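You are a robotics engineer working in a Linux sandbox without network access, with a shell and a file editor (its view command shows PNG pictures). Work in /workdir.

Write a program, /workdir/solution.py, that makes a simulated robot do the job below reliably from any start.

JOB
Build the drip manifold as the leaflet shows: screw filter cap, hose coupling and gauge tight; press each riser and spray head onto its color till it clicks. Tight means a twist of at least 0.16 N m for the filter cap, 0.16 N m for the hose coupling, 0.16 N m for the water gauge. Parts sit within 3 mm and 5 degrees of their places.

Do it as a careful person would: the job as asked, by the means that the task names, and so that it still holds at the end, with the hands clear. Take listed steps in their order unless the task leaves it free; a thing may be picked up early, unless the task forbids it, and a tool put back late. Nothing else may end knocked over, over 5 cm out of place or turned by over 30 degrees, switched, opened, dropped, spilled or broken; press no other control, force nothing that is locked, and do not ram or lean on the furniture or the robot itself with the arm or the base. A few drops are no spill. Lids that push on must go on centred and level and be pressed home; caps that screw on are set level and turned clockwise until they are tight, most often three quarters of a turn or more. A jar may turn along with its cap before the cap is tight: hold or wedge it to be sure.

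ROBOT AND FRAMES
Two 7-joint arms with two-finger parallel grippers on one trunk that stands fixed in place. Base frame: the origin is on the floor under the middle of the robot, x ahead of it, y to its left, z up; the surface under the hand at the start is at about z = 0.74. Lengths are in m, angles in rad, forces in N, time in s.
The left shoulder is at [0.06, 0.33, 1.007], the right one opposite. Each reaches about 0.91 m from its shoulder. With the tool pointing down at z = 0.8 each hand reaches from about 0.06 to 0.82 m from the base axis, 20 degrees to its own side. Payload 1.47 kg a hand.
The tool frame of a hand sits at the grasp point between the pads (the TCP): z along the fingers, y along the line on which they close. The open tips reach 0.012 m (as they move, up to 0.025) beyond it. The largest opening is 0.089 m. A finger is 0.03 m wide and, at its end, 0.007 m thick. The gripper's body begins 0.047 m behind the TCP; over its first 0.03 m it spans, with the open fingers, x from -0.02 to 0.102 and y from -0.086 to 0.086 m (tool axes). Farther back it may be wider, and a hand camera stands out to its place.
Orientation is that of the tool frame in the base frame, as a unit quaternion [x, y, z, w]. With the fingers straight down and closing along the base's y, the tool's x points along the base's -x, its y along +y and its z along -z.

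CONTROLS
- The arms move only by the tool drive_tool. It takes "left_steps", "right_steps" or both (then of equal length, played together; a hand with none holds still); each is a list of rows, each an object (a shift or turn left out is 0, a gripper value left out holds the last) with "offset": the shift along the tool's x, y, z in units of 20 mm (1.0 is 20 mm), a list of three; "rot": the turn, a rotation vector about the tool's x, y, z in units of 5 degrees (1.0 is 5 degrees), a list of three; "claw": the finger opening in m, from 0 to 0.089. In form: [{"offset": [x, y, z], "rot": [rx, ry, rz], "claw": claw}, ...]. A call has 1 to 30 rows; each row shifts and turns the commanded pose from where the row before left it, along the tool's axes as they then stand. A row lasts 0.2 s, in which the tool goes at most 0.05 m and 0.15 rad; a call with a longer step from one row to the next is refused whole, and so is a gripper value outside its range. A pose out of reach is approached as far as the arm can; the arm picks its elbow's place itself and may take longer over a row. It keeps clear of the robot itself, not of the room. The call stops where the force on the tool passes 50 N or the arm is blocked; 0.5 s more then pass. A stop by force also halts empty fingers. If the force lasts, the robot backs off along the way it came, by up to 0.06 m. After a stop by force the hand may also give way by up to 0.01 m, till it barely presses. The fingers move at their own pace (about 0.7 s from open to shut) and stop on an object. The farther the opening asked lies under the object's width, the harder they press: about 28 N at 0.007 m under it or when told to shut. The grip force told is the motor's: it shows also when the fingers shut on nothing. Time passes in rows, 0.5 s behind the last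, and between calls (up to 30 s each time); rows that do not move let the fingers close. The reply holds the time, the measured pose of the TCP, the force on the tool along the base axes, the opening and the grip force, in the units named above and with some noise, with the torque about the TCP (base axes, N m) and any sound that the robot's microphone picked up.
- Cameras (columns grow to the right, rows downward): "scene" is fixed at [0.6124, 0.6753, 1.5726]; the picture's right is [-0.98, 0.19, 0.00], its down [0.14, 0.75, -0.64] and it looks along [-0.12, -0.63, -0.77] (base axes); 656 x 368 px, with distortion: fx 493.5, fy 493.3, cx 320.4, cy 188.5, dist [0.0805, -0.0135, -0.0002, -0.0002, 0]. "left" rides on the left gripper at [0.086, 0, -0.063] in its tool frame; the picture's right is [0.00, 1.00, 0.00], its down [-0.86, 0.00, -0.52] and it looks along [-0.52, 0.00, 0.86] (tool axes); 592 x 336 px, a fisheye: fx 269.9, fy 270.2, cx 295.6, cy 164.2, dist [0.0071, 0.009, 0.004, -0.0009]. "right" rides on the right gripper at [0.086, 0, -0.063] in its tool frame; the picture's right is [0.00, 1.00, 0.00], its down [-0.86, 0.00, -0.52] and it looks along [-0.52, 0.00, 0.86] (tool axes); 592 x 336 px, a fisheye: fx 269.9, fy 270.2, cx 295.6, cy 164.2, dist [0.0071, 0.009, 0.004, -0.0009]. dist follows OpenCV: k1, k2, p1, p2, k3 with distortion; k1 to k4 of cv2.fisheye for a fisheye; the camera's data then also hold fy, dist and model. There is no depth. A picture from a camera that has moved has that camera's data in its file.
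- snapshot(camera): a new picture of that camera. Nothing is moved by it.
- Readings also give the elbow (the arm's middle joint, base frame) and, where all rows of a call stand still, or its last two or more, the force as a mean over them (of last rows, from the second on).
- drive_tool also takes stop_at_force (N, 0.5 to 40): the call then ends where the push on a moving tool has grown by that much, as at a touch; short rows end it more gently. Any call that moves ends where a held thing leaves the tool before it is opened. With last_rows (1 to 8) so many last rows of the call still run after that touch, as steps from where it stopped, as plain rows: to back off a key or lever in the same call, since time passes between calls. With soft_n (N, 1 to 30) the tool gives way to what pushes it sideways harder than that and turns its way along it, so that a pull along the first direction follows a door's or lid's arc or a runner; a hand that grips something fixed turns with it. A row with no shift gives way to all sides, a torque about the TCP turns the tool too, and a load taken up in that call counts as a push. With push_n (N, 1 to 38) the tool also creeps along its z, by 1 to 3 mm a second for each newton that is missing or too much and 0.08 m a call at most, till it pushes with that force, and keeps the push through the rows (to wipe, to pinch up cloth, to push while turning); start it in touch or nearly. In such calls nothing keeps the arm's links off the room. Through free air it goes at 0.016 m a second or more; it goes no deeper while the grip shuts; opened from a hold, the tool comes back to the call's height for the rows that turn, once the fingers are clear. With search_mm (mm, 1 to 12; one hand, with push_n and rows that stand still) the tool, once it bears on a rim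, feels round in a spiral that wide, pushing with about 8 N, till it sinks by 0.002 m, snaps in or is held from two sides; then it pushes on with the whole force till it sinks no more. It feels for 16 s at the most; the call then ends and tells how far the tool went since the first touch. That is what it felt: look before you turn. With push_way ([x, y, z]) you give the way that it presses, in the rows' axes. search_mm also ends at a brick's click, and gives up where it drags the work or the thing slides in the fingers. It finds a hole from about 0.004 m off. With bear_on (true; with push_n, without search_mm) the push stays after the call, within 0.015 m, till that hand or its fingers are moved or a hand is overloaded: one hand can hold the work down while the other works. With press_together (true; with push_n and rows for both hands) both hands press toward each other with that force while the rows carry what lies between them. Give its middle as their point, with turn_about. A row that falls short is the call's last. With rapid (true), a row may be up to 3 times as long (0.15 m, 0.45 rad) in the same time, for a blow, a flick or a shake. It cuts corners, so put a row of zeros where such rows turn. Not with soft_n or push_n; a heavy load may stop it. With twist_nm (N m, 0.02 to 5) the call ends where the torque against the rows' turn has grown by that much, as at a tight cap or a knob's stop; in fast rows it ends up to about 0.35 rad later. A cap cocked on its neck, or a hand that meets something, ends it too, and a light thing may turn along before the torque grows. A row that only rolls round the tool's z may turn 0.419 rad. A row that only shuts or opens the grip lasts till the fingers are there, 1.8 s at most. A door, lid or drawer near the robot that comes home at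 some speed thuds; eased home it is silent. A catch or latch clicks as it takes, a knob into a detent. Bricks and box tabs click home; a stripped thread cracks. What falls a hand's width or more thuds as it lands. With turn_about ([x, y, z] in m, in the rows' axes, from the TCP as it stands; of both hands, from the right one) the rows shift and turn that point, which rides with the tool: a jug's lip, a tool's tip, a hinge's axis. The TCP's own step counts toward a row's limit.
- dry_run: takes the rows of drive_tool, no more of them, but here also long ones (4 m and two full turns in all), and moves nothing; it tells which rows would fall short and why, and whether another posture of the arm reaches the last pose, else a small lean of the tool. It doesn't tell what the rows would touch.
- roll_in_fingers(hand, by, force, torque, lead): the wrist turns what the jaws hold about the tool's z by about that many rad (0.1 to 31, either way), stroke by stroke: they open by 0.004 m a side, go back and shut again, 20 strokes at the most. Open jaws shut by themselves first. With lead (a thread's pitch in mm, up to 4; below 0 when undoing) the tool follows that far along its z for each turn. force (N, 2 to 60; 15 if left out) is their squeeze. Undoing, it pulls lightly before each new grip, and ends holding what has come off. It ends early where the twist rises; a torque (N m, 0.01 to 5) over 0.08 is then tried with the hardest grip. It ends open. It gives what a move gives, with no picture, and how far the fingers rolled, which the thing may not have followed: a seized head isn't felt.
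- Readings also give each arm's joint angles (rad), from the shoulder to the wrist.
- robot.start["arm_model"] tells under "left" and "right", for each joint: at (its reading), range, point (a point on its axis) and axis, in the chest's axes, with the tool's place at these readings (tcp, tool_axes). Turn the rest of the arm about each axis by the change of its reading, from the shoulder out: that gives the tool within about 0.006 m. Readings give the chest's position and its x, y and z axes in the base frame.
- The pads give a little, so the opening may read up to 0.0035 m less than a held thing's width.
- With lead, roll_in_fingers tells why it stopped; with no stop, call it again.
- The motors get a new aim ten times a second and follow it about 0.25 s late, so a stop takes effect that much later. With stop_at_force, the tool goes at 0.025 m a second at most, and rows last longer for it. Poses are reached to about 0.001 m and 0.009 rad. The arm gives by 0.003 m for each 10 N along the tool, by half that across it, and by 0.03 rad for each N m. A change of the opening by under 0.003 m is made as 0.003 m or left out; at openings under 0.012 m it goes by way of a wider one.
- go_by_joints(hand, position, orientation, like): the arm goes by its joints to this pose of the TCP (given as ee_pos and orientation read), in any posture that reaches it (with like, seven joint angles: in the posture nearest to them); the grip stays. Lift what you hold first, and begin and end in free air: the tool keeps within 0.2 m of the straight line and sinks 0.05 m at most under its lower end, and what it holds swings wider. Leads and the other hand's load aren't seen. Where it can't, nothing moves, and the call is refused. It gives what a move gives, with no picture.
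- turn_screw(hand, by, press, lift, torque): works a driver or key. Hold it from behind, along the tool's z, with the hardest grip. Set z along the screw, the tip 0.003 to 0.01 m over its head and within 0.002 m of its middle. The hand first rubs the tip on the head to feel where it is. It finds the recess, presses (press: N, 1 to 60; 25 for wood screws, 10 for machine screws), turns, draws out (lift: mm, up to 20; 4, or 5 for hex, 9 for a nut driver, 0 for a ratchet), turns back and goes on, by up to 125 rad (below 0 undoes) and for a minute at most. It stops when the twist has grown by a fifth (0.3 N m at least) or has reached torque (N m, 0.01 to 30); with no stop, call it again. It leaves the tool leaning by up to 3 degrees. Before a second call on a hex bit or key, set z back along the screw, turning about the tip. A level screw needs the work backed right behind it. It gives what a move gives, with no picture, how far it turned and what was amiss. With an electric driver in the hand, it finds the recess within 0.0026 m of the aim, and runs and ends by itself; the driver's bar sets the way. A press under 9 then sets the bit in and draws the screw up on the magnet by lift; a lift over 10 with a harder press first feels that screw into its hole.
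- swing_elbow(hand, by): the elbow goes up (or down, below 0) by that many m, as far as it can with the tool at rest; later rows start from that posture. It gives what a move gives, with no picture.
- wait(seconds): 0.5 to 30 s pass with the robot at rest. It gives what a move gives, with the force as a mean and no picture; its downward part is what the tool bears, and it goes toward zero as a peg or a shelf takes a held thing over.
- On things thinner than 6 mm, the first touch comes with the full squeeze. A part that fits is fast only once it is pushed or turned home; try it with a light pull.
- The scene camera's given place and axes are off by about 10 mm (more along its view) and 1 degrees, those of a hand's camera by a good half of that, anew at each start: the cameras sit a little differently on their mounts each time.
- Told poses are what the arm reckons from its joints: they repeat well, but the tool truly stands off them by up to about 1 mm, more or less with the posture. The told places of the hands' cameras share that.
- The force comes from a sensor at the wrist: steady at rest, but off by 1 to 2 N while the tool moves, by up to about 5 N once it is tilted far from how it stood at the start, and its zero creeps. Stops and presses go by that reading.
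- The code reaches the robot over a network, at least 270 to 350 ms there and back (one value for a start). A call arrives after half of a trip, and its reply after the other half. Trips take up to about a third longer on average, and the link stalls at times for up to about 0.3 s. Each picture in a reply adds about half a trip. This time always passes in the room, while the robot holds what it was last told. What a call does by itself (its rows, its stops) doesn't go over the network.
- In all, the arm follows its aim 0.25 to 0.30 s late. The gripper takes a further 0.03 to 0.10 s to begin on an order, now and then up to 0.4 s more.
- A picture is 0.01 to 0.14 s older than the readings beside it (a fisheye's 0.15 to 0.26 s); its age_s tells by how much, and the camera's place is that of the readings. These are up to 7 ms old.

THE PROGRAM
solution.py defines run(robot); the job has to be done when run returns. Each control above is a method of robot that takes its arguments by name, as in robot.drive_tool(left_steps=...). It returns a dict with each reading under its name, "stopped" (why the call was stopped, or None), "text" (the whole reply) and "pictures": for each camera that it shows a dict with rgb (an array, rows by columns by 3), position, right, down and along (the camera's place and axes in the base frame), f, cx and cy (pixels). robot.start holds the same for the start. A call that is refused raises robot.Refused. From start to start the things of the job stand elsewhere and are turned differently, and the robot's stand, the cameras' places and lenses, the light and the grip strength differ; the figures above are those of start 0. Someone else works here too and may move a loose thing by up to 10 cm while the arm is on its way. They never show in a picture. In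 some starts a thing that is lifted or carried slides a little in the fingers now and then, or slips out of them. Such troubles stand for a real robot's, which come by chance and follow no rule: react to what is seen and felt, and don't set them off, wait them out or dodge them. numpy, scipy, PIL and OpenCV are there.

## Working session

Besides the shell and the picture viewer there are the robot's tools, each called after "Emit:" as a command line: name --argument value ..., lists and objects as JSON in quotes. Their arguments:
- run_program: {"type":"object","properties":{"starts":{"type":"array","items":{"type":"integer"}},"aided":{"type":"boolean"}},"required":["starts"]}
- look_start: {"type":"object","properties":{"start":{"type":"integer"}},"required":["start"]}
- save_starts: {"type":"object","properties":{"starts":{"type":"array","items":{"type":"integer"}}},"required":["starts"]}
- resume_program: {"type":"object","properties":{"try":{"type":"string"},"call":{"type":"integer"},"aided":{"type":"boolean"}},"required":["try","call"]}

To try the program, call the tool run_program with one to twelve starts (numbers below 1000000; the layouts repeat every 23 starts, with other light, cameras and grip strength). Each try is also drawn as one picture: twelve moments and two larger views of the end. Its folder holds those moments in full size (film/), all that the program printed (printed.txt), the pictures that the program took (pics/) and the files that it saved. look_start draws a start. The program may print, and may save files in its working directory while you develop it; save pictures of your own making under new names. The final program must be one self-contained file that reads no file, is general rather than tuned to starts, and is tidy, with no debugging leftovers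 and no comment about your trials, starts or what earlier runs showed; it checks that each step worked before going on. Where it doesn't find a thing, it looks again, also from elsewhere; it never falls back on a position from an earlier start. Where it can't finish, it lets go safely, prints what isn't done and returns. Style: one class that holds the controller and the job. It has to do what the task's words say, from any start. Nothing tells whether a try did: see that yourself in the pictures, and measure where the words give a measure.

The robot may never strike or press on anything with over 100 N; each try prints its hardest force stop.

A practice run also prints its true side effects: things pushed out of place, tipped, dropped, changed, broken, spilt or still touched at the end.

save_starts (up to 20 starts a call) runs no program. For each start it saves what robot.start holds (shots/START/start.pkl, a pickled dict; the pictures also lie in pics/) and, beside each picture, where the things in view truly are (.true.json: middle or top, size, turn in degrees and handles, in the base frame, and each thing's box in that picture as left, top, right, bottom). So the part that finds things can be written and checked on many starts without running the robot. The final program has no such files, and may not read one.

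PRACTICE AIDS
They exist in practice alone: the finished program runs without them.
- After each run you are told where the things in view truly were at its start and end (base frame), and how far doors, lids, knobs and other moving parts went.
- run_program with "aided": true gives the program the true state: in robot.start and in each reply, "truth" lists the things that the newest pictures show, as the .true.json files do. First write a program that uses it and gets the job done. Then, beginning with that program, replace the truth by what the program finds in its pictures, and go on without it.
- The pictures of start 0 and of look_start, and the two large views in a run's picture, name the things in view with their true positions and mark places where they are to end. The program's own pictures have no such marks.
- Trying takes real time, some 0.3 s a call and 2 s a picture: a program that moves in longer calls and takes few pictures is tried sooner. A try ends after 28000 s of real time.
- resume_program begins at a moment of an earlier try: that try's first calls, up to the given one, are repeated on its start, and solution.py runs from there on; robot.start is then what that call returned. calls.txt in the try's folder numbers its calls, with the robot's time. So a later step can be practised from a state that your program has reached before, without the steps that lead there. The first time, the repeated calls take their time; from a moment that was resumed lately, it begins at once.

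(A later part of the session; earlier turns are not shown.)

```bash
cd /workdir && cat src/c_vision.py src/d_finding.py
```

```text
# ---------------------------------------------------------------- pictures and colours

WOOD = np.array([1.2, 1.0, 0.76])
# Mean and spread of warmth, of greenness and of lightness; how greenness goes with warmth.
PAINTS = {
    'unknown': (0, 60, 0, 40, 0.5, 3, 0),
    'wood': (14, 1.8, 0.6, 0.7, 1.05, 0.28, -0.05),
    'pale wood': (11, 2.5, 0.8, 1, 1.42, 0.08, 0),
    'board': (21, 3, -1.5, 0.9, 0.8, 0.3, 0),
    'orange': (33, 9, -5.7, 1.3, 1.05, 0.22, -0.21),
    'red': (37, 8, -17, 2, 0.65, 0.35, -0.39),
    'brass': (32, 8, 4.2, 2.3, 0.55, 0.45, 0),
    'yellow': (32, 8, 9.2, 1.8, 1.05, 0.3, 0.11),
    'green': (-1, 4.5, 17, 5, 0.5, 0.4, -0.4),
    'blue': (-25, 9, -5.3, 1.3, 0.65, 0.38, 0.07),
    'black': (4, 8, -0.3, 1, -0.05, 0.45, 0),
    'slate': (0, 3.5, 0, 0.8, 0.3, 0.4, 0),
    'grey': (-0.5, 3, 0, 0.7, 0.8, 0.35, 0),
    'dial': (-3, 3, 0, 0.8, 1.1, 0.45, 0),
    'white': (-0.5, 2, 0.1, 0.6, 1.5, 0.17, 0),
}
# Paints that light and shadow turn into each other.
BLENDS = {'dark': ('black', 'slate'), 'gold': ('yellow', 'brass'), 'rust': ('orange', 'red'),
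          'bright': ('dial', 'white'), 'steel': ('slate', 'grey', 'dial', 'white')}
PAINT_NUMBER = {name: k for k, name in enumerate([*PAINTS, *BLENDS])}
PAINT_TABLE = np.array(list(PAINTS.values()), np.float32).T


def paint_fits(colours):
    """For each evened colour, how well it passes for each paint, from 0 to 1."""
    red, green, blue = np.moveaxis(colours, -1, 0)[..., None]
    total = red + green + blue + 0.25
    warmth = 100 * (red - blue) / total - PAINT_TABLE[0]
    greenness = 100 * (green - (red + blue) / 2) / total - PAINT_TABLE[2] - PAINT_TABLE[6] * warmth
    lightness = np.log(total + 0.05) - PAINT_TABLE[4]
    spreads = PAINT_TABLE[1:6:2]
    off = (warmth / spreads[0]) ** 2 + (greenness / spreads[1]) ** 2 + (lightness / spreads[2]) ** 2
    likely = np.exp(-6 * np.log1p(off / 9)) / spreads.prod(0)
    fits = np.minimum(3 * likely / likely.max(-1, keepdims=True), 1)
    fits[..., 0] = 0
    blends = [fits[..., [PAINT_NUMBER[name] for name in blend]].max(-1, keepdims=True) for blend in BLENDS.values()]
    return np.concatenate([fits, *blends], -1)


def picture_from(data, hand, opening):
    """A picture with its lens, the told pose of its camera, and gains that even out the light."""
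    rgb = np.ascontiguousarray(data['rgb'])
    pixels = rgb[::4, ::4].reshape(-1, 3).astype(float)
    ratios = pixels / (pixels[:, 1:2] + 1)
    wood = pixels[(np.abs(ratios - WOOD) < 0.12).all(1) & (pixels[:, 1] > 70) & (pixels[:, 0] < 252)]
    if len(wood) < 100:
        wood = 180 * WOOD[None]
    gains = WOOD / np.median(wood / wood[:, 1:2], 0) / np.percentile(wood[:, 1], 60)
    turn = Rotation.from_matrix(np.transpose([data['right'], data['down'], data['along']]))
    told = pose(1000 * (data['position'] - TABLE), turn.as_rotvec())
    tool = told @ inverse(CAMERA)
    return Record(rgb=rgb, gains=gains.astype(np.float32), hand=hand, told=told, camera=told, tool=tool,
                  fingers=moved(finger_shape(opening), tool), bend=[float(k) for k in data['dist']],
                  focal=np.array([data['f'], data['fy']]), middle=np.array([data['cx'], data['cy']]))


def bending(picture, angle):
    square, (a, b, c, d) = angle * angle, picture.bend
    return 1 + square * (a + square * (b + square * (c + square * d)))


def project(picture, points):
    """Where points, given in the camera's axes, fall in a fisheye picture."""
    off = np.hypot(points[..., 0], points[..., 1]) + 1e-9
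    angle = np.minimum(np.arctan2(off, points[..., 2]), 1.5)
    return points[..., :2] * (angle * bending(picture, angle) / off)[..., None] * picture.focal + picture.middle


def rays_through(picture, pixels):
    """The directions, in the camera's axes, that these pixels look along."""
    flat = (pixels - picture.middle) / picture.focal
    angle = bent = length(flat)
    for _ in range(3):
        angle = bent / bending(picture, angle)
    return np.concatenate([unit(flat) * np.sin(angle)[..., None], np.cos(angle)[..., None]], -1)


def in_view(picture, pixels, border=2):
    size = np.array(picture.rgb.shape[1::-1])
    inside = ((pixels > border) & (pixels < size - 1 - border)).all(-1)
    return inside & (length(pixels - picture.middle) < 295 - border)


def colours_at(picture, pixels):
    """The evened colours at a two-dimensional array of pixel positions."""
    return cv2.remap(picture.rgb, pixels.astype(np.float32), None, cv2.INTER_LINEAR) * picture.gains


def finger_shape(opening):
    inner, tip, shape = opening / 2, fingertip(opening), []
    for at in about(Z, (0, 180)):
        shape += [box((-16, inner + 0.7, tip - 12), (16, inner + 9, tip + 1.5), at=at),
                  box((-16, inner + 0.7, tip - 45), (16, inner + 17, tip - 8), at=at),
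                  box((-17, inner - 8, -80), (17, inner + 40, tip - 38), at=at)]
    return shape


# ---------------------------------------------------------------- matching shapes with pictures

def hits_on(piece, start, ways):
    """How far rays go, in the piece's own axes, till they meet each of its faces."""
    if piece.profile is None:
        walls = (piece.bounds[:, None] - start) / ways
        near, far = walls.min(0).max(1), walls.max(0).min(1)
        return np.where((near < far) & (near > 0), near, np.inf)[:, None]
    (low, radius), (rise, swell) = piece.profile[:-1].T, (piece.profile[1:] - piece.profile[:-1]).T
    rise = np.where(rise == 0, 0.02, rise)
    width, growth = radius + swell / rise * (start[2] - low), swell / rise * ways[:, 2:]
    a = ways[:, :1] ** 2 + ways[:, 1:2] ** 2 - growth ** 2
    b = ways[:, :2] @ start[:2, None] - width * growth
    gap = b ** 2 - a * (start[:2] @ start[:2] - width ** 2)
    root = np.sqrt(np.maximum(gap, 0))
    both = np.array([-b - root, -b + root]) / a
    share = (start[2] + both * ways[:, 2:] - low) / rise
    return np.where((gap > 0) & (share >= 0) & (share <= 1) & (both > 0), both, np.inf).min(0)


def cast(shape, eye, ways):
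    """For rays from the eye, the distance to the nearest face of the shape, and its paint."""
    nearest, paint = np.full(len(ways), np.inf), np.zeros(len(ways), int)
    middles = np.array([piece.pose[:3] @ piece.middle for piece in shape]) - eye
    room = length(middles) ** 2 - np.array([piece.size for piece in shape]) ** 2
    passing = middles @ ways.T > np.where(room > 0, np.sqrt(np.abs(room)), -np.inf)[:, None]
    for k in np.flatnonzero(passing.any(1)):
        piece, rays = shape[k], np.flatnonzero(passing[k])
        turn = piece.pose[:3, :3]
        hits = hits_on(piece, (eye - place_of(piece.pose)) @ turn, ways[rays] @ turn + 1e-12)
        distance, faces = hits.min(1), np.array([PAINT_NUMBER[name] for name in piece.paints])[hits.argmin(1)]
        closer = distance < nearest[rays]
        nearest[rays[closer]], paint[rays[closer]] = distance[closer], faces[closer]
    return nearest, paint


def free_sight(picture, ways, in_the_way):
    """How far the camera sees along these directions of its own, past the fingers and other things."""
    return cast([*picture.fingers, *in_the_way], place_of(picture.camera), ways @ picture.camera[:3, :3].T)[0]


def edges_of(piece, eye):
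    """Points and directions along every line of the piece that may show as an edge."""
    if piece.profile is None:
        corners = grid(*piece.bounds.T)
        lines = [(corners[k], corners[k + bit]) for k in range(8) for bit in (1, 2, 4) if not k & bit]
        points, ways, spacing = [], [], 12
    else:
        x, y, height = apply(inverse(piece.pose), eye[None])[0]
        facing, away = np.arctan2(y, x), np.hypot(x, y) + 1e-9
        lines, points, ways, spacing = [], [], [], 2.5
        for level, radius in piece.profile[piece.profile[:, 1] > 0]:
            angles = np.linspace(0, 2 * np.pi, int(min(2.4 * radius + 4, 44)), endpoint=False)
            out = np.stack([np.cos(angles), np.sin(angles), 0 * angles], 1)
            points.append(radius * out + level * Z)
            ways.append(out[:, [1, 0, 2]] * (-1, 1, 0))
        for (low, radius), (high, top) in zip(piece.profile, piece.profile[1:]):
            cosine = (radius + (top - radius) / (high - low + 1e-9) * (height - low)) / away
            if high > low and abs(cosine) < 1:
                for angle in facing + np.arccos(cosine) * np.array([-1, 1]):
                    out = np.array([np.cos(angle), np.sin(angle), 0])
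                    lines.append((radius * out + low * Z, top * out + high * Z))
    for begin, end in lines:
        count = int(min(length(end - begin) / spacing + 0.5, 20))
        points.append(begin + (np.arange(count)[:, None] + 0.5) / max(count, 1) * (end - begin))
        ways.append(np.repeat([end - begin], count, 0))
    return apply(piece.pose, np.vstack(points)), np.vstack(ways) @ piece.pose[:3, :3].T


def outline(shape, seen_at, picture, in_the_way=(), border=6):
    """The edges between paints that a shape shows when it stands at this pose before the camera."""
    eye = place_of(inverse(seen_at))
    points, ways = map(np.vstack, zip(*(edges_of(piece, eye) for piece in shape)))
    pixels = project(picture, apply(seen_at, points))
    keep = in_view(picture, pixels, border)
    points, ways, pixels = points[keep], ways[keep], pixels[keep]
    aside = 0.3 * unit(np.cross(ways, points - eye))
    depths, paints = (np.reshape(answer, (2, -1)) for answer in cast(
        shape, eye, unit(np.vstack([points - aside, points + aside]) - eye)))
    distance = length(points - eye)
    keep = (paints[0] != paints[1]) & (np.abs(depths.min(0) - distance) < 4)
    keep[keep] = free_sight(picture, unit(apply(seen_at, points[keep])), in_the_way) > distance[keep]
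    points, pixels, paints = points[keep], pixels[keep], paints[:, keep]
    along = unit(project(picture, apply(seen_at, points + 0.3 * unit(ways[keep]))) - pixels)
    normals = along[:, ::-1] * (1, -1)
    beside = project(picture, apply(seen_at, points + aside[keep])) - pixels
    normals *= np.sign((normals * beside).sum(1))[:, None]
    change = np.subtract(*np.eye(len(PAINT_NUMBER))[paints[::-1]]) / np.maximum((paints > 0).sum(0), 1)[:, None]
    return Record(points=points, pixels=pixels, normals=normals, change=change)


def search_edges(picture, edges, reach):
    """How far along its normal each edge is found, and how well the colours there bear it out."""
    steps = np.arange(-2 * reach - 3, 2 * reach + 4) / 2
    colours = colours_at(picture, edges.pixels[:, None] + steps[:, None] * edges.normals[:, None])
    side = np.einsum('nms,ns->nm', paint_fits(colours), edges.change)
    support = np.maximum(side[:, 6:] - side[:, :-6], 0)
    slope = length(colours[:, 2:] - colours[:, :-2])
    best = (support * slope[:, 2:-2] * np.exp(-(steps[3:-3] / reach) ** 2)).argmax(1)
    rows = np.arange(len(best))
    before, peak, after = (slope[rows, best + k] for k in (1, 2, 3))
    fine = np.clip((after - before) / np.maximum(2 * peak - before - after, 1e-3) / 4, -0.5, 0.5)
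    return steps[best + 3] + fine, support[rows, best]


def align(shape, pictures, seen_at, spread, reaches=(4, 2, 2), in_the_way=()):
    """Fit numbers, expected within the spread round zero, so that the shape matches the pictures.

    seen_at(numbers, picture) is the shape's pose before that picture's camera. Returns the numbers
    and a score from 0 to 1: the share of the shape's edges that the pictures show in place.
    """
    spread = np.asarray(spread, float)
    numbers, score = np.zeros(len(spread)), 0.0
    for reach in reaches:
        effects, misses, weights = [], [], []
        for picture in pictures:
            poses = seen_at(numbers + np.vstack([0 * spread, 0.01 * np.diag(spread)]), picture)
            edges = outline(shape, poses[0], picture, in_the_way, reach + 2)
            if len(edges.points) >= 8:
                shifts = project(picture, apply(poses[1:], edges.points)) - edges.pixels
                effects.append(100 * (shifts * edges.normals).sum(2).T)
                miss, weight = search_edges(picture, edges, reach)
                misses.append(miss)
                weights.append(weight)
        if not effects:
            return numbers, 0.0
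        effect, miss, weight = map(np.concatenate, (effects, misses, weights))
        left = miss
        for scale in np.geomspace(reach, max(reach / 5, 0.5), 5):
            trust = effect.T * weight / (1 + (left / scale) ** 2)
            step = np.linalg.solve(trust @ effect + np.eye(len(spread)), trust @ miss - numbers / spread)
            left = miss - effect @ step
        numbers = numbers + step * spread
        score = (weight * np.exp(-(left / 1.5) ** 2)).sum() / (len(weight) + 5)
    return numbers, score


def patch(piece, at, picture, in_the_way):
    """For pixels round the piece: their colours, the paints due there, which hit it and which are hidden."""
    seen_at = inverse(picture.camera) @ at
    corners = project(picture, apply(seen_at, convex_bits(piece).reshape(-1, 3)))
    low, high = corners.min(0), corners.max(0)
    border, step = 0.25 * (high - low).min(), max(1, np.sqrt(np.prod(high - low) / 700))
    pixels = grid(*(np.arange(a - border, b + border, step) for a, b in zip(low, high)))
    pixels = np.vstack([pixels[in_view(picture, pixels)], picture.middle])
    ways = rays_through(picture, pixels)
    distance, paints = cast(moved([piece], seen_at), np.zeros(3), ways)
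    hidden = free_sight(picture, ways, in_the_way) < distance
    return colours_at(picture, pixels[None])[0], paints, np.isfinite(distance), hidden


def likeness(piece, paint, at, pictures, in_the_way=()):
    """From 0 to 1, how well the piece at this pose covers the patch of its paint in the pictures."""
    shared, either = 0.0, 5.0
    for picture in pictures:
        colours, paints, hit, hidden = patch(piece, at, picture, in_the_way)
        fits = paint_fits(colours)
        shared += fits[np.arange(len(paints)), paints][~hidden].sum()
        either += (np.where(hit, paints > 0, fits[:, PAINT_NUMBER[paint]])[~hidden].sum()
                   + 0.25 * (paints[hidden] > 0).sum())
    return shared / either


def shade_match(piece, at, pictures, in_the_way=()):
    """From -1 to 1, how well the dark places in the pictures go with the piece's dark faces."""
    pairs = [np.zeros((2, 1))]
    for picture in pictures:
        colours, paints, hit, hidden = patch(piece, at, picture, in_the_way)
        pair = np.array([paints != PAINT_NUMBER['dark'], np.log(colours.sum(1) + 0.1)])[:, hit & ~hidden]
        if pair.size:
            pairs.append(pair - pair.mean(1, keepdims=True))
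    due, seen = np.hstack(pairs)
    return due @ seen / np.sqrt((due @ due + 1) * (seen @ seen + 1e-3))


# ---------------------------------------------------------------- finding things on the table

SPOT = 2 * CELL
SPOTS = grid(*(corner + SPOT * np.arange(size // 2) for corner, size in zip(MAP_CORNER, MAP_SIZE)), (0,))
SPOTS = SPOTS.reshape(MAP_SIZE[0] // 2, MAP_SIZE[1] // 2, 3)


def best_of(scored):
    return max(scored, key=lambda entry: entry[0])


def read_paints(picture, in_the_way=()):
    """Note at half size how the picture fits each paint, and how far its view is free."""
    pixels = np.dstack(np.meshgrid(*(np.arange(0, size, 2) for size in picture.rgb.shape[1::-1])))
    ways = rays_through(picture, pixels[::2, ::2])
    depth = np.minimum(free_sight(picture, ways.reshape(-1, 3), in_the_way), 9000).reshape(ways.shape[:2])
    depth = cv2.resize(cv2.erode(np.float32(depth), None), pixels.shape[1::-1], interpolation=cv2.INTER_NEAREST)
    picture.depth = depth * in_view(picture, pixels)
    fits = paint_fits(picture.rgb[::2, ::2] * picture.gains)
    picture.fits = np.ascontiguousarray(np.moveaxis(np.uint8(255 * fits), -1, 0))


def sightings(picture, level, paint):
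    """For the spots of a level plane: how well each shows the paint, and how well it is seen."""
    points = np.float32(apply(inverse(picture.camera), SPOTS + level * Z))
    pixels, distance = np.float32(project(picture, points) / 2), length(points)
    seen = cv2.remap(picture.depth, pixels, None, cv2.INTER_NEAREST) > distance
    fit = cv2.remap(picture.fits[PAINT_NUMBER[paint]], pixels, None, cv2.INTER_LINEAR) / 255
    return fit * seen, seen * np.minimum(300 / distance, 1) ** 2


def votes(pictures, level, paint):
    """How well the pictures agree that the paint lies at each spot of a level plane."""
    total, weight = 0, 0.2
    for picture in pictures:
        fit, seen = sightings(picture, level, paint)
        total, weight = total + fit * seen, weight + seen
    return total / weight


def blurred(values, by):
    return cv2.GaussianBlur(np.float32(values), None, by / SPOT)


def best_match(marks, yaws):
    """The pose on the table at which marks, each a map and a place on the thing, add up highest."""
    found = []
    for turned in about(Z, yaws):
        match = sum(np.roll(values, np.rint(-turned[:2, :2] @ place / SPOT).astype(int), (0, 1))
                    for values, place in marks)
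        found.append((match.max(), pose(SPOTS.reshape(-1, 3)[match.argmax()]) @ turned))
    return best_of(found)[1]


def rough_manifold(pictures):
    """The manifold by its coloured tags and rings."""
    marks = [(blurred(votes(pictures, level, colour), 5), (x, y))
             for colour, x in SOCKETS.items() for level, y in ((18, -32), (60, 0))]
    board = blurred(votes(pictures, 18, 'board'), 5) / 4
    marks += [(board, place) for place in grid((-160, -50, 60, 160), (32,))]
    return best_match(marks, np.arange(0, 360, 3))


def calibrate(pictures, manifold, reaches):
    """Fit the manifold's pose together with the way each camera sits on its hand."""
    def placed(numbers):
        return manifold @ pose(numbers[..., :3], numbers[..., 3:4] * Z)

    def mount(numbers, hand):
        own = numbers[..., 4 + 6 * HANDS.index(hand):]
        return pose(own[..., :3], own[..., 3:6])

    numbers, score = align(
        MANIFOLD, pictures, lambda n, picture: inverse(picture.camera @ mount(n, picture.hand)) @ placed(n),
        [8, 8, 0.1, 0.04] + 2 * [3, 3, 4, 0.008, 0.008, 0.008], reaches)
    return placed(numbers), {hand: mount(numbers, hand) for hand in HANDS}, score


def leaflets(pictures, manifold):
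    """The shapes of the sheets of paper that lean back behind the line of the manifold."""
    bare = sum(fit * (seen > 0.2) for fit, seen in (sightings(p, 0, 'wood') for p in pictures)) > 0.8
    spots = apply(inverse(manifold), SPOTS)
    paper = ~bare & (blurred(votes(pictures, 0, 'white'), 6) > 0.25) & (np.abs(spots[..., 1] - 95) < 50)
    paper = cv2.morphologyEx(np.uint8(paper), cv2.MORPH_OPEN, np.ones((3, 3))) > 0
    count, labels = cv2.connectedComponents(cv2.dilate(np.uint8(paper), np.ones((9, 9))))
    shape = []
    for sheet in (spots[paper & (labels == k)] for k in range(1, count)):
        (left, front, _), right = np.percentile(sheet, 0.5, axis=0) - SPOT, sheet[:, 0].max() + SPOT
        before = (left < spots[..., 0]) & (spots[..., 0] < right) & (np.abs(spots[..., 1] - front + 60) < 60)
        if len(sheet) * SPOT ** 2 > 3000 and bare[before].mean() > 0.15:
            at = manifold @ pose(front * Y)
            shape += [box((left, 0, 0), (right, 3, 300), at=at @ about(X, -27)),
                      box((left, 135, 0), (right, 200, 268), at=at)]
    return shape


def refit(shape, at, pictures, in_the_way, turn=0.03):
    """The score and pose of a shape that stands on the table near this pose."""
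    def placed(numbers):
        return at @ pose(numbers[..., :3], numbers[..., 3:] * Z)

    numbers, score = align(shape, pictures, lambda n, picture: inverse(picture.camera) @ placed(n),
                           (4, 4, 0.03, turn), (8, 4, 2, 2), in_the_way)
    return score, placed(numbers)


def blocks(pictures, parts, in_the_way):
    """The shapes of the gauge's block, a pale square with a hole, and of the one that holds the risers."""
    pale = votes(pictures, 17, 'pale wood')
    marks = [(pale, place[::way]) for place in grid((-18, -8, 8, 18), (-18, 18)) for way in (1, -1)]
    marks += [(-pale, place[::way]) for place in grid((-12, 12), (-33, 33)) for way in (1, -1)]
    square = best_match(marks + [(-4 * pale, (0, 0))], np.arange(0, 90, 10))
    near = nearest_views(pictures, place_of(square) + 20 * Z, in_the_way)
    shape = moved([GAUGE_BLOCK], best_of(refit([GAUGE_BLOCK], square @ about(Z, yaw), near, in_the_way, 0.2)
                                         for yaw in (0, 30, 60))[1])
    feet = [place_of(part.at) * (1, 1, 0) for part in parts
            if part.at is not None and 'riser' in part.name and part.at[2, 2] > 0.9]
    if len(feet) > 1:
        apart, one, other = best_of((length(other - one), one, other) for one in feet for other in feet)
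        row = pose(one, np.arctan2(*(other - one)[1::-1]) * Z)
        shape.append(box((-24, -24, 0), (apart + 24, 24, 19), at=row))
    return shape


def table_and_clutter(pictures, known):
    """Where the table is, and a height map of the things on it that are not known."""
    bare = cv2.medianBlur(np.uint8(votes(pictures, 0, 'wood') > 0.3), 3)
    _, labels, figures, _ = cv2.connectedComponentsWithStats(1 - bare)
    small = (figures[:, cv2.CC_STAT_AREA] * SPOT ** 2 < 30000)[labels] & (bare == 0)
    explained = cv2.dilate(np.uint8(heights_of(known)[::2, ::2] > 0), np.ones((9, 9))) > 0
    return (bare > 0) | small, np.kron(np.int16(55) * (small & ~explained), np.ones((2, 2), np.int16))


def free_places(table, maps, room, near):
    """Some places on the table, close to a point, that have this much room round them."""
    free = cv2.distanceTransform(np.uint8(table & (maps[0][::2, ::2] == 0)), cv2.DIST_L2, 5) * SPOT
    cost = np.where(free > 0.6 * room, length(SPOTS - near) + 15 * np.maximum(room - free, 0), np.inf)
    places = []
    while len(places) < 7 and np.isfinite(cost.min()):
        places.append(SPOTS.reshape(-1, 3)[cost.argmin()])
        cost[length(SPOTS - places[-1]) < 60] = np.inf
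    return np.reshape(places, (-1, 3))


def sees(picture, place, in_the_way):
    point = apply(inverse(picture.camera), place[None])
    return (in_view(picture, project(picture, point), 12)
            & (free_sight(picture, unit(point), in_the_way) > length(point)))[0]


def nearest_views(pictures, place, in_the_way):
    """The three pictures that show the place from closest by."""
    showing = [picture for picture in pictures if sees(picture, place, in_the_way)]
    return sorted(showing, key=lambda picture: length(place_of(picture.camera) - place))[:3]


def settle(part, at, pictures, in_the_way, reaches=(5, 3, 2), spread=4.0):
    """Shift and turn the part on the table till it matches the pictures; its score and pose."""
    middle = apply(at, part.spot * Z[None])[0]
    close = any(length(place_of(picture.camera) - middle) < 200 for picture in pictures)
    piece = part.piece if close else part.from_afar

    def placed(numbers):
        return pose(middle + numbers[..., :3], numbers[..., 3:] * Z) @ pose(-middle) @ at

    numbers, score = align([piece], pictures, lambda n, picture: inverse(picture.camera) @ placed(n),
                           (spread, spread, 1e-3, 0.4), reaches, in_the_way)
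    at = placed(numbers)
    score = np.sqrt(score * likeness(piece, part.paint, at, pictures, in_the_way))
    if part.shading:
        score *= 0.88 + 0.25 * shade_match(part.shading, at, pictures, in_the_way)
    stands_oddly = abs(at[2, 2]) > 0.9 and abs(part.rests[0][2, 2]) < 0.9
    return score * (0.88 if stands_oddly else 1), at


def spins_of(rest, step=45):
    """The rest turned all ways round that look different."""
    return about(Z, np.arange(0, 360, step if abs(rest[2, 2]) < 0.9 else 360)) @ rest


def best_rest(part, score, at, pictures, in_the_way):
    """The given score and pose, unless the part matches better another way round in the same place."""
    if len(part.rests) > 2:
        under = pose(middle_of(part, at) * (1, 1, 0) + floor_under(part, at) * Z)
        other = best_of(settle(part, turned, pictures, in_the_way, (6, 3, 2))
                        for rest in part.rests for turned in under @ spins_of(rest))
        if other[0] > score + 0.02:
            return other
    return score, at


def confirm(part, at, picture, in_the_way):
    """The best score and pose of the part near this pose."""
    return best_rest(part, *settle(part, at, [picture], in_the_way, (10, 5, 3, 2)), [picture], in_the_way)


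def search(part, pictures, in_the_way, allowed, floor=0):
    """The best score and pose of the part on this floor, among the allowed spots where its paint shows."""
    found = [(0.0, None, [])]
    for rest, (paint, mark, radius) in zip(raised(part.rests, floor), part.marks):
        across, _, level = apply(rest, mark * Z[None])[0]
        patch = votes(pictures, level, paint)
        peaks = (blurred(patch, 0.5 * radius) - 0.8 * blurred(patch, 1.5 * radius)) * allowed
        tops = np.flatnonzero((peaks == cv2.dilate(peaks, np.ones((7, 7)))) & (peaks > max(0.08, 0.4 * peaks.max())))
        for top in sorted(tops, key=lambda k: -peaks.flat[k])[:5]:
            spot = SPOTS.reshape(-1, 3)[top]
            near = nearest_views(pictures, spot + level * Z, in_the_way)
            tries = [settle(part, at, near[:1], in_the_way, (5, 3))
                     for at in pose(spot) @ spins_of(pose(-across * X) @ rest)]
            for score, at in sorted(tries, key=lambda entry: -entry[0])[:3]:
                if score > 0.2:
                    found.append((*settle(part, at, near, in_the_way, (3, 2, 2)), near))
    score, at, near = best_of(found)
    return best_rest(part, score, at, near, in_the_way) if near else (score, at)


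def refit_hold(part, hold, picture, ways):
    """The score and hold of the part between the fingers, which may have turned a little and gone about these ways."""
    middle = apply(hold, np.mean(part.span) * Z[None])[0]

    def held(numbers):
        return pose(middle + numbers[..., 1:] @ ways, numbers[..., :1] * Y) @ pose(-middle) @ hold

    numbers, score = align([part.piece], [picture], lambda n, _: inverse(picture.camera) @ picture.tool @ held(n),
                           (0.015, 1, 1, 1), (8, 4, 2, 2))
    hold = held(numbers)
    return np.sqrt(score * likeness(part.piece, part.paint, picture.tool @ hold, [picture])), hold
```

```bash
cd /workdir && cat src/e_motion.py
```

```text
# ---------------------------------------------------------------- the controller and the job

FOUND, SURE = 0.45, 0.58
TIGHT = 0.2
TURN = 2 * np.pi
LOOKOUTS = {'left': ((-320, 60), (-100, -130), (-330, -40)), 'right': ((320, 60), (100, -130), (330, -40))}


class Assembler:
    """Drives the two arms and builds the manifold. A step that fails raises RuntimeError."""

    def __init__(self, robot):
        self.robot = robot
        self.state = robot.start
        self.arms = {hand: arm_from(robot.start, hand) for hand in HANDS}
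        self.mounts = {hand: np.eye(4) for hand in HANDS}
        self.parts = kit()
        self.manifold = None
        self.fixtures = []
        self.clutter = np.full(MAP_SIZE, 125, np.int16)
        self.table = None
        self.held = None
        self.fumbled = None
        self.clicked = False
        self.looks = 0

    # ------------------------------------------------------------ readings and calls

    def tool(self, hand):
        turn = Rotation.from_quat(self.state[hand + '_orientation']).as_rotvec()
        return pose(1000 * (self.state[hand + '_ee_pos'] - TABLE), turn)

    def joints(self, hand):
        """The joint angles; of the two sets that bend the shoulder alike, the one with less twist."""
        joints = np.array(self.state[hand + '_joint angles'])
        if abs(joints[2]) > np.pi / 2 and abs(joints[0]) > np.pi / 2:
            joints[:3] = joints[:3] * (1, -1, 1) - np.pi * np.sign(joints[:3]) * (1, 0, 1)
        return joints

    def opening(self, hand):
        return 1000 * self.state[hand + '_width']

    def force(self, hand):
        return np.array(self.state[hand + '_wrist_force'])

    def twist(self, hand):
        return self.state[hand + '_torque'][2]

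    def drive(self, hand, rows, **options):
        """Play the rows; tell why they were stopped, if they were."""
        for first in range(0, len(rows), 30):
            self.state = self.robot.drive_tool(**{hand + '_steps': rows[first:first + 30]}, **options)
            self.clicked |= any(line.startswith('heard') and ('snap' in line or 'click' in line)
                                for line in self.state['text'].splitlines())
            if self.state['stopped']:
                break
        if self.held and self.opening(self.held.hand) < 0.6 * self.held.width:
            part, self.held = self.held.part, None
            part.state, part.at, self.fumbled = 'lost', self.tool(hand), hand
            raise RuntimeError(f'the {part.name} slipped from the fingers')
        return self.state['stopped']

    def move(self, hand, goal, start=None, step=45.0, **options):
        """Go straight to the goal and come to rest."""
        start = self.tool(hand) if start is None else start
        return self.drive(hand, rows_along(divided([start, goal], step)) + [{}], **options)

    def lift(self, hand, by):
        self.move(hand, raised(self.tool(hand), by), step=20)

    def grip(self, hand, opening):
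        self.drive(hand, [{'claw': min(opening, OPEN) / 1000}])

    def push_down(self, hand, force, bias):
        """Press straight down while giving way to the sides."""
        way = -self.tool(hand)[2, :3]
        self.drive(hand, [{}] * 6, push_n=float(np.clip(force + bias, 1, 38)), push_way=way.tolist(), soft_n=1)

    def snapshot(self, hand):
        picture = picture_from(self.robot.snapshot(camera=hand)['pictures'][hand], hand, self.opening(hand))
        picture.camera = picture.told @ self.mounts[hand]
        return picture

    # ------------------------------------------------------------ what stands where

    def assembly(self):
        """The shape of the manifold with the parts that are fast on it, in its own axes."""
        return MANIFOLD + [moved([part.piece], pose((part.port, 0, part.home)))[0]
                           for part in self.parts if part.state == 'done']

    def loose_things(self, but=None):
        return self.fixtures + [moved([part.piece], part.at)[0] for part in self.parts
                                if part is not but and part.state in ('loose', 'set')]

    def things(self, but=None):
        return moved(self.assembly(), self.manifold) + self.loose_things(but)

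    def relief(self, but=None, clutter=True):
        return widened(np.maximum(heights_of(self.things(but)), self.clutter * clutter))

    def over_port(self, part, height):
        return self.manifold @ pose((part.port, 0, height))

    # ------------------------------------------------------------ getting about

    def crowding(self, maps, tools, opening):
        """A cost for how near the hand comes to things at each pose; inf where it would touch."""
        return (nearness(maps, apply(tools, finger_points(opening)), 2, 6, True)
                + nearness(maps, apply(tools, body_points(opening)), 6, 16))

    def postures(self, hand, maps, tools, headroom=0.0):
        """For each tool pose the best joint angles that also reach that much higher, and their cost."""
        arm, now = self.arms[hand], self.joints(hand)
        aim = place_of(tools) - arm.points[0]
        seeds = np.tile([[0, 0.3, 0, 1.7, 0, 1.2, 0], [0, 0.3, 0, 2.0, 1.9, 1.2, 0],
                         [0, 0.3, 0, 2.0, -1.9, 1.2, 0], [*now[:6], 0]], (len(tools), 1, 1))
        seeds[:, :3, 0] = np.arctan2(aim[:, 1], aim[:, 0])[:, None] * arm.axes[0, 2]
        goals = np.repeat(tools, 4, 0)
        joints, reached = backward(arm, goals, seeds.reshape(-1, 7))
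        cost = nearness(maps, link_points(arm, joints), 56, 80)
        if headroom:
            joints, higher = backward(arm, raised(goals, headroom), joints, 8)
            reached &= higher
        strain = np.maximum(np.abs(joints - (0, 0.3, 0, 1.65, 0, 1.3, 0)) - (1.5, 0.7, 0.7, 0.85, 2.4, 0.8, 2.5), 0)
        cost += 3 * strain.sum(1) + 0.15 * np.abs(joints - now).max(1) + np.where(reached, 0, np.inf)
        best = cost.reshape(-1, 4).argmin(1) + 4 * np.arange(len(tools))
        return joints[best], cost[best]

    def choices(self, hand, maps, tools, opening, headroom):
        """The joints above, and the cost of, every tool pose of an array."""
        flat = tools.reshape(-1, 4, 4)
        tips = apply(flat, grid((-15, 15), (-opening / 2 - 7, opening / 2 + 7), (fingertip(opening),)))
        joints, cost = np.zeros((len(flat), 7)), np.full(len(flat), np.inf)
        upright = np.flatnonzero((flat[:, 2, 2] < 0.2) & (tips[..., 2].min(1) > 0.5))
        for batch in np.array_split(upright, len(upright) // 500 + 1):
            cost[batch] = self.crowding(maps, flat[batch], opening)
            clear = batch[np.isfinite(cost[batch])]
            if len(clear):
                joints[clear], posture = self.postures(hand, maps, flat[clear], headroom)
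                cost[clear] += posture
        return joints.reshape(*tools.shape[:-2], 7), cost.reshape(tools.shape[:-2])

    def grasps(self, hand, maps, places, holds, opening, headroom, step=15):
        """The best way round for the hand, for a part at each of the places in each of the holds."""
        tools = places[:, None, None] @ about(Z, np.arange(0, 360, step)) @ inverse(holds)[:, None]
        joints, cost = self.choices(hand, maps, tools, opening, headroom)
        best = (*np.indices(cost.shape[:2]), cost.argmin(2))
        return Record(tools=tools[best], joints=joints[best], cost=cost[best])

    def routes(self, hand, maps, goal, joints):
        """Clear paths to the goal that follow an even change of the joints, the best first."""
        arm, start, now = self.arms[hand], self.tool(hand), self.joints(hand)
        trial = forward(arm, np.linspace(now, joints, 13))[0]
        shifts, turns = gap(trial[:-1], trial[1:])
        along = np.linspace(now, joints, int(12 * max(shifts.max() / 43, turns.max() / 7.5)) + 2)
        direct = np.array([start, *forward(arm, along[1:-1])[0], goal])
        inward = unit((arm.points[0] - place_of(direct)) * (1, 1, 0))
        solid = [finger_points(self.opening(hand)), body_points(self.opening(hand))]
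        if self.held and self.held.hand == hand:
            solid.append(apply(self.held.hold, convex_bits(self.held.part.piece)[:, ::2].reshape(-1, 3)))
        found = []
        for level in (0, 80, 110, 140, 170, 200, 235, 270, 310, 350):
            rise = np.maximum(level - direct[:, 2, 3], 0)
            over, bent = raised(direct, rise), along
            for _ in range(7):
                bent, reached = backward(arm, over, bent, 6)
                reached |= rise == 0
                if reached.all():
                    break
                over = pose(15 * inward * ~reached[:, None]) @ over
            path = divided([start, *over, goal])
            path = path[np.append(True, np.abs(np.diff(path, axis=0)).max((1, 2)) > 1e-6)]
            points = apply(divided([raised(start, rise[0]), *over, goal], 12, 0.07)[1:], np.vstack(solid))
            if reached.all() and not intrusion(maps, points, 2).any():
                near = ((intrusion(maps, points, 16) > 0) + 5 * (intrusion(maps, points, 6) > 0)
                        + 1 * (points[..., 2].min(1) < 55)).sum()
                found.append((near + 5 * (intrusion(maps, link_points(arm, bent), 56) > 0).sum() + level / 200, path))
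        return [path for _, path in sorted(found, key=lambda entry: entry[0])]

    def follow(self, hand, maps, goal, joints):
        """Go along the best clear path that the arm can do; tell whether there was one."""
        if np.abs(joints - self.joints(hand)).max() < 1.5 and np.less(gap(self.tool(hand), goal), (12, 12)).all():
            return not self.move(hand, goal)
        for path in self.routes(hand, maps, goal, joints)[:3]:
            coarse = path[np.unique(np.linspace(0, len(path) - 1, 31).round().astype(int))]
            if 'fall short' not in self.robot.dry_run(**{hand + '_steps': rows_along(coarse)})['text']:
                stopped = self.drive(hand, rows_along(path) + [{}])
                if stopped or np.greater(gap(self.tool(hand), goal), (10, 5)).any():
                    raise RuntimeError(f'the {hand} hand did not arrive ({stopped})')
                return True
        return False

    def travel(self, hand, maps, goal, joints, opening=None):
        """Take the hand through free air to the goal, if need be by a detour, and set the fingers' opening."""
        if opening is not None and opening < self.opening(hand) - 3:
            self.grip(hand, opening)
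        if not self.follow(hand, maps, goal, joints):
            self.park(hand)
            if not self.follow(hand, maps, goal, joints):
                raise RuntimeError(f'the {hand} hand has no clear way')
        if opening is not None and abs(opening - self.opening(hand)) > 1:
            self.grip(hand, opening)

    def park(self, hand):
        """Take the hand out to its own side, and undo any twist that its shoulder has gathered."""
        shoulder, maps = self.arms[hand].points[0], self.relief(clutter=self.table is None)
        goal = pose((shoulder[0] + 230, 1.45 * shoulder[1], 330)) @ about(Z, 90 * np.sign(shoulder[1])) @ POINTING_DOWN
        joints = self.postures(hand, maps, goal[None])[0][0]
        if gap(self.tool(hand), goal)[0] > 30 and not self.follow(hand, maps, goal, joints):
            raise RuntimeError(f'the {hand} hand has no clear way aside')
        if abs(self.state[hand + '_joint angles'][2]) > 1.6:
            self.state = self.robot.go_by_joints(
                hand=hand, position=(place_of(goal) / 1000 + TABLE).tolist(),
                orientation=Rotation.from_matrix(goal[:3, :3]).as_quat().tolist(), like=joints.tolist())

    def make_way_for(self, hand):
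        self.park(HANDS[1 - HANDS.index(hand)])

    # ------------------------------------------------------------ looking

    def view(self, hand, target, distance, yaw=None, pitch=10):
        """Pictures, one or none, of the target from about this distance and direction."""
        self.make_way_for(hand)
        maps = self.relief()
        angles = grid(np.arange(0, 360, 15), (-20, -10, 0, 10, 20, 30, 40))
        tools = about(Z, angles[:, 0]) @ POINTING_DOWN @ about(Y, angles[:, 1])
        tools = pose(target - place_of(tools @ CAMERA @ pose(distance * Z))) @ tools
        sight = target + np.linspace(0.3, 1, 30)[:, None] * (place_of(tools @ CAMERA) - target)[:, None]
        solid = apply(tools, np.vstack([finger_points(OPEN), body_points(OPEN)]))
        joints, cost = self.postures(hand, maps, tools)
        cost += np.abs(angles[:, 1] - pitch) / 15
        if yaw is not None:
            cost += np.abs((angles[:, 0] - yaw + 180) % 360 - 180) / 15
        cost[(intrusion(maps, sight, 0) > 0) | (intrusion(maps, solid, 16) > 0)] = np.inf
        for k in np.argsort(cost)[:min(3, np.isfinite(cost).sum())]:
            try:
                self.travel(hand, maps, tools[k], joints[k])
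                return [self.snapshot(hand)]
            except RuntimeError as setback:
                print(f'Trying another viewpoint: {setback}.')
        return []

    def nearest_hand(self, place):
        return min(HANDS, key=lambda hand: length(self.arms[hand].points[0] - place))

    def on_bench(self, x, y, height):
        return place_of(self.manifold @ pose((x, y, height)))

    def adopt(self, pictures, reaches):
        """Fit the manifold and the cameras' mounts to the pictures, and keep them if they match."""
        manifold, changes, score = calibrate(pictures, self.manifold, reaches)
        if score > 0.35:
            self.manifold = manifold
            self.mounts = {hand: self.mounts[hand] @ changes[hand] for hand in HANDS}
            for picture in pictures:
                picture.camera = picture.told @ self.mounts[picture.hand]
        return score > 0.35

    def find_manifold(self):
        """Find the manifold from where the hands stand, else from higher up and other sides."""
        pictures = [picture_from(self.state['pictures'][hand], hand, self.opening(hand)) for hand in HANDS]
        for shift, turn in (((60, 0, 70), 40), ((60, 0, 0), 50), ((-120, 60, 0), 45), (None, None)):
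            for picture in pictures:
                read_paints(picture)
            self.manifold = rough_manifold(pictures)
            if self.adopt(pictures, (8, 5, 3, 2)):
                return pictures
            for hand, side in zip(HANDS, (1, -1)) if shift else ():
                tool = self.tool(hand)
                self.move(hand, pose(place_of(tool) + np.multiply(shift, (1, side, 1)))
                          @ about(Z, side * turn) @ pose(-place_of(tool)) @ tool)
                pictures.append(self.snapshot(hand))
        self.manifold = None
        raise RuntimeError('the manifold is nowhere to be seen')

    def survey(self):
        """Look at the bench from many sides: this tells how the cameras sit and where all things are."""
        pictures = self.find_manifold()
        self.fixtures = leaflets(pictures, self.manifold)
        for hand, side, middle in zip(HANDS, (1, -1), (-20, 70)):
            close = self.on_bench(middle, 0, 85)
            far = [self.on_bench(x, y, 130) for x, y in LOOKOUTS[hand]]
            for target, distance, yaw, pitch in ((close, 180, 15, 0), (far[0], 200, 45, 10), (close, 170, 90, 20),
                                                 (far[1], 220, 90, 25), (far[2], 200, 135, 15),
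                                                 (close, 180, 180, 25), (close, 180, 255, 5)):
                pictures += self.view(hand, target, distance, side * yaw, pitch)
        if not (self.adopt(pictures, (10, 6, 3, 2)) and self.adopt(pictures[2:], (2, 2))):
            raise RuntimeError('the pictures of the manifold do not agree')
        for picture in pictures:
            read_paints(picture)
        self.fixtures = leaflets(pictures, self.manifold)
        for picture in pictures:
            read_paints(picture, self.things())
        self.table = table_and_clutter(pictures, self.things())[0]
        for part in self.parts:
            self.spot(part, pictures)
        self.fixtures += blocks(pictures, self.parts, self.things())
        self.clutter = table_and_clutter(pictures, self.things())[1]

    def spot(self, part, pictures, least=FOUND):
        """Search the pictures for the part, on the table or else on the board; tell whether it is there."""
        others = self.things(part)
        ground = heights_of(others)[::2, ::2]
        near_table = cv2.dilate(np.uint8(self.table), np.ones((9, 9))) > 0
        score, at = search(part, pictures, others, (ground < 20) & near_table)
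        if score < SURE:
            score, at = best_of([(score, at), search(part, pictures, others, (16 < ground) & (ground < 20), 18)])
        if score > least:
            part.state, part.at = 'loose', at
        return score > least

    def look_for(self, part):
        """Look for a lost part, first round where it last was, then all over the bench; tell if it is found."""
        targets = [self.on_bench(x, y, 130) for x, y in [(0, 0), *LOOKOUTS['left'], *LOOKOUTS['right']]]
        if part.at is not None:
            last = place_of(part.at) * (1, 1, 0) + 130 * Z
            targets = [last, last] + sorted(targets, key=lambda target: length(target - last))
        pictures = []
        for target in targets:
            hand, self.looks = self.nearest_hand(target), self.looks + 1
            for picture in self.view(hand, target, 190, (20 + self.looks * 97 % 200) * (1 if hand == 'left' else -1)):
                read_paints(picture, moved(self.assembly(), self.manifold) + self.fixtures)
                pictures.append(picture)
                if self.spot(part, pictures, SURE):
                    self.review(pictures)
                    return True
        return self.spot(part, pictures)

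    def review(self, pictures):
        """Search anew for any loose part that the pictures no longer show in its place."""
        for part in self.parts:
            if part.state == 'loose':
                others = self.things(part)
                showing = [picture for picture in pictures if sees(picture, middle_of(part, part.at), others)]
                if showing and settle(part, part.at, showing, others)[0] < 0.25:
                    self.spot(part, pictures)

    def check_manifold(self, picture):
        """Follow the manifold, which may have slid; tell whether it was near its place."""
        held = moved([self.held.part.piece], picture.tool @ self.held.hold) if self.held else []
        score, at = refit(self.assembly(), self.manifold, [picture], self.loose_things() + held)
        near = score > 0.3
        if not near:
            pictures = [picture] + self.view(picture.hand, self.on_bench(0, 0, 130), 220)
            for picture in pictures:
                read_paints(picture)
            score, at = refit(self.assembly(), rough_manifold(pictures), pictures[-1:], ())
        if score <= 0.3:
            raise RuntimeError('the manifold is not where it was')
        for part in self.parts:
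            if part.state == 'set':
                part.at = at @ inverse(self.manifold) @ part.at
        self.manifold = at
        return near
```

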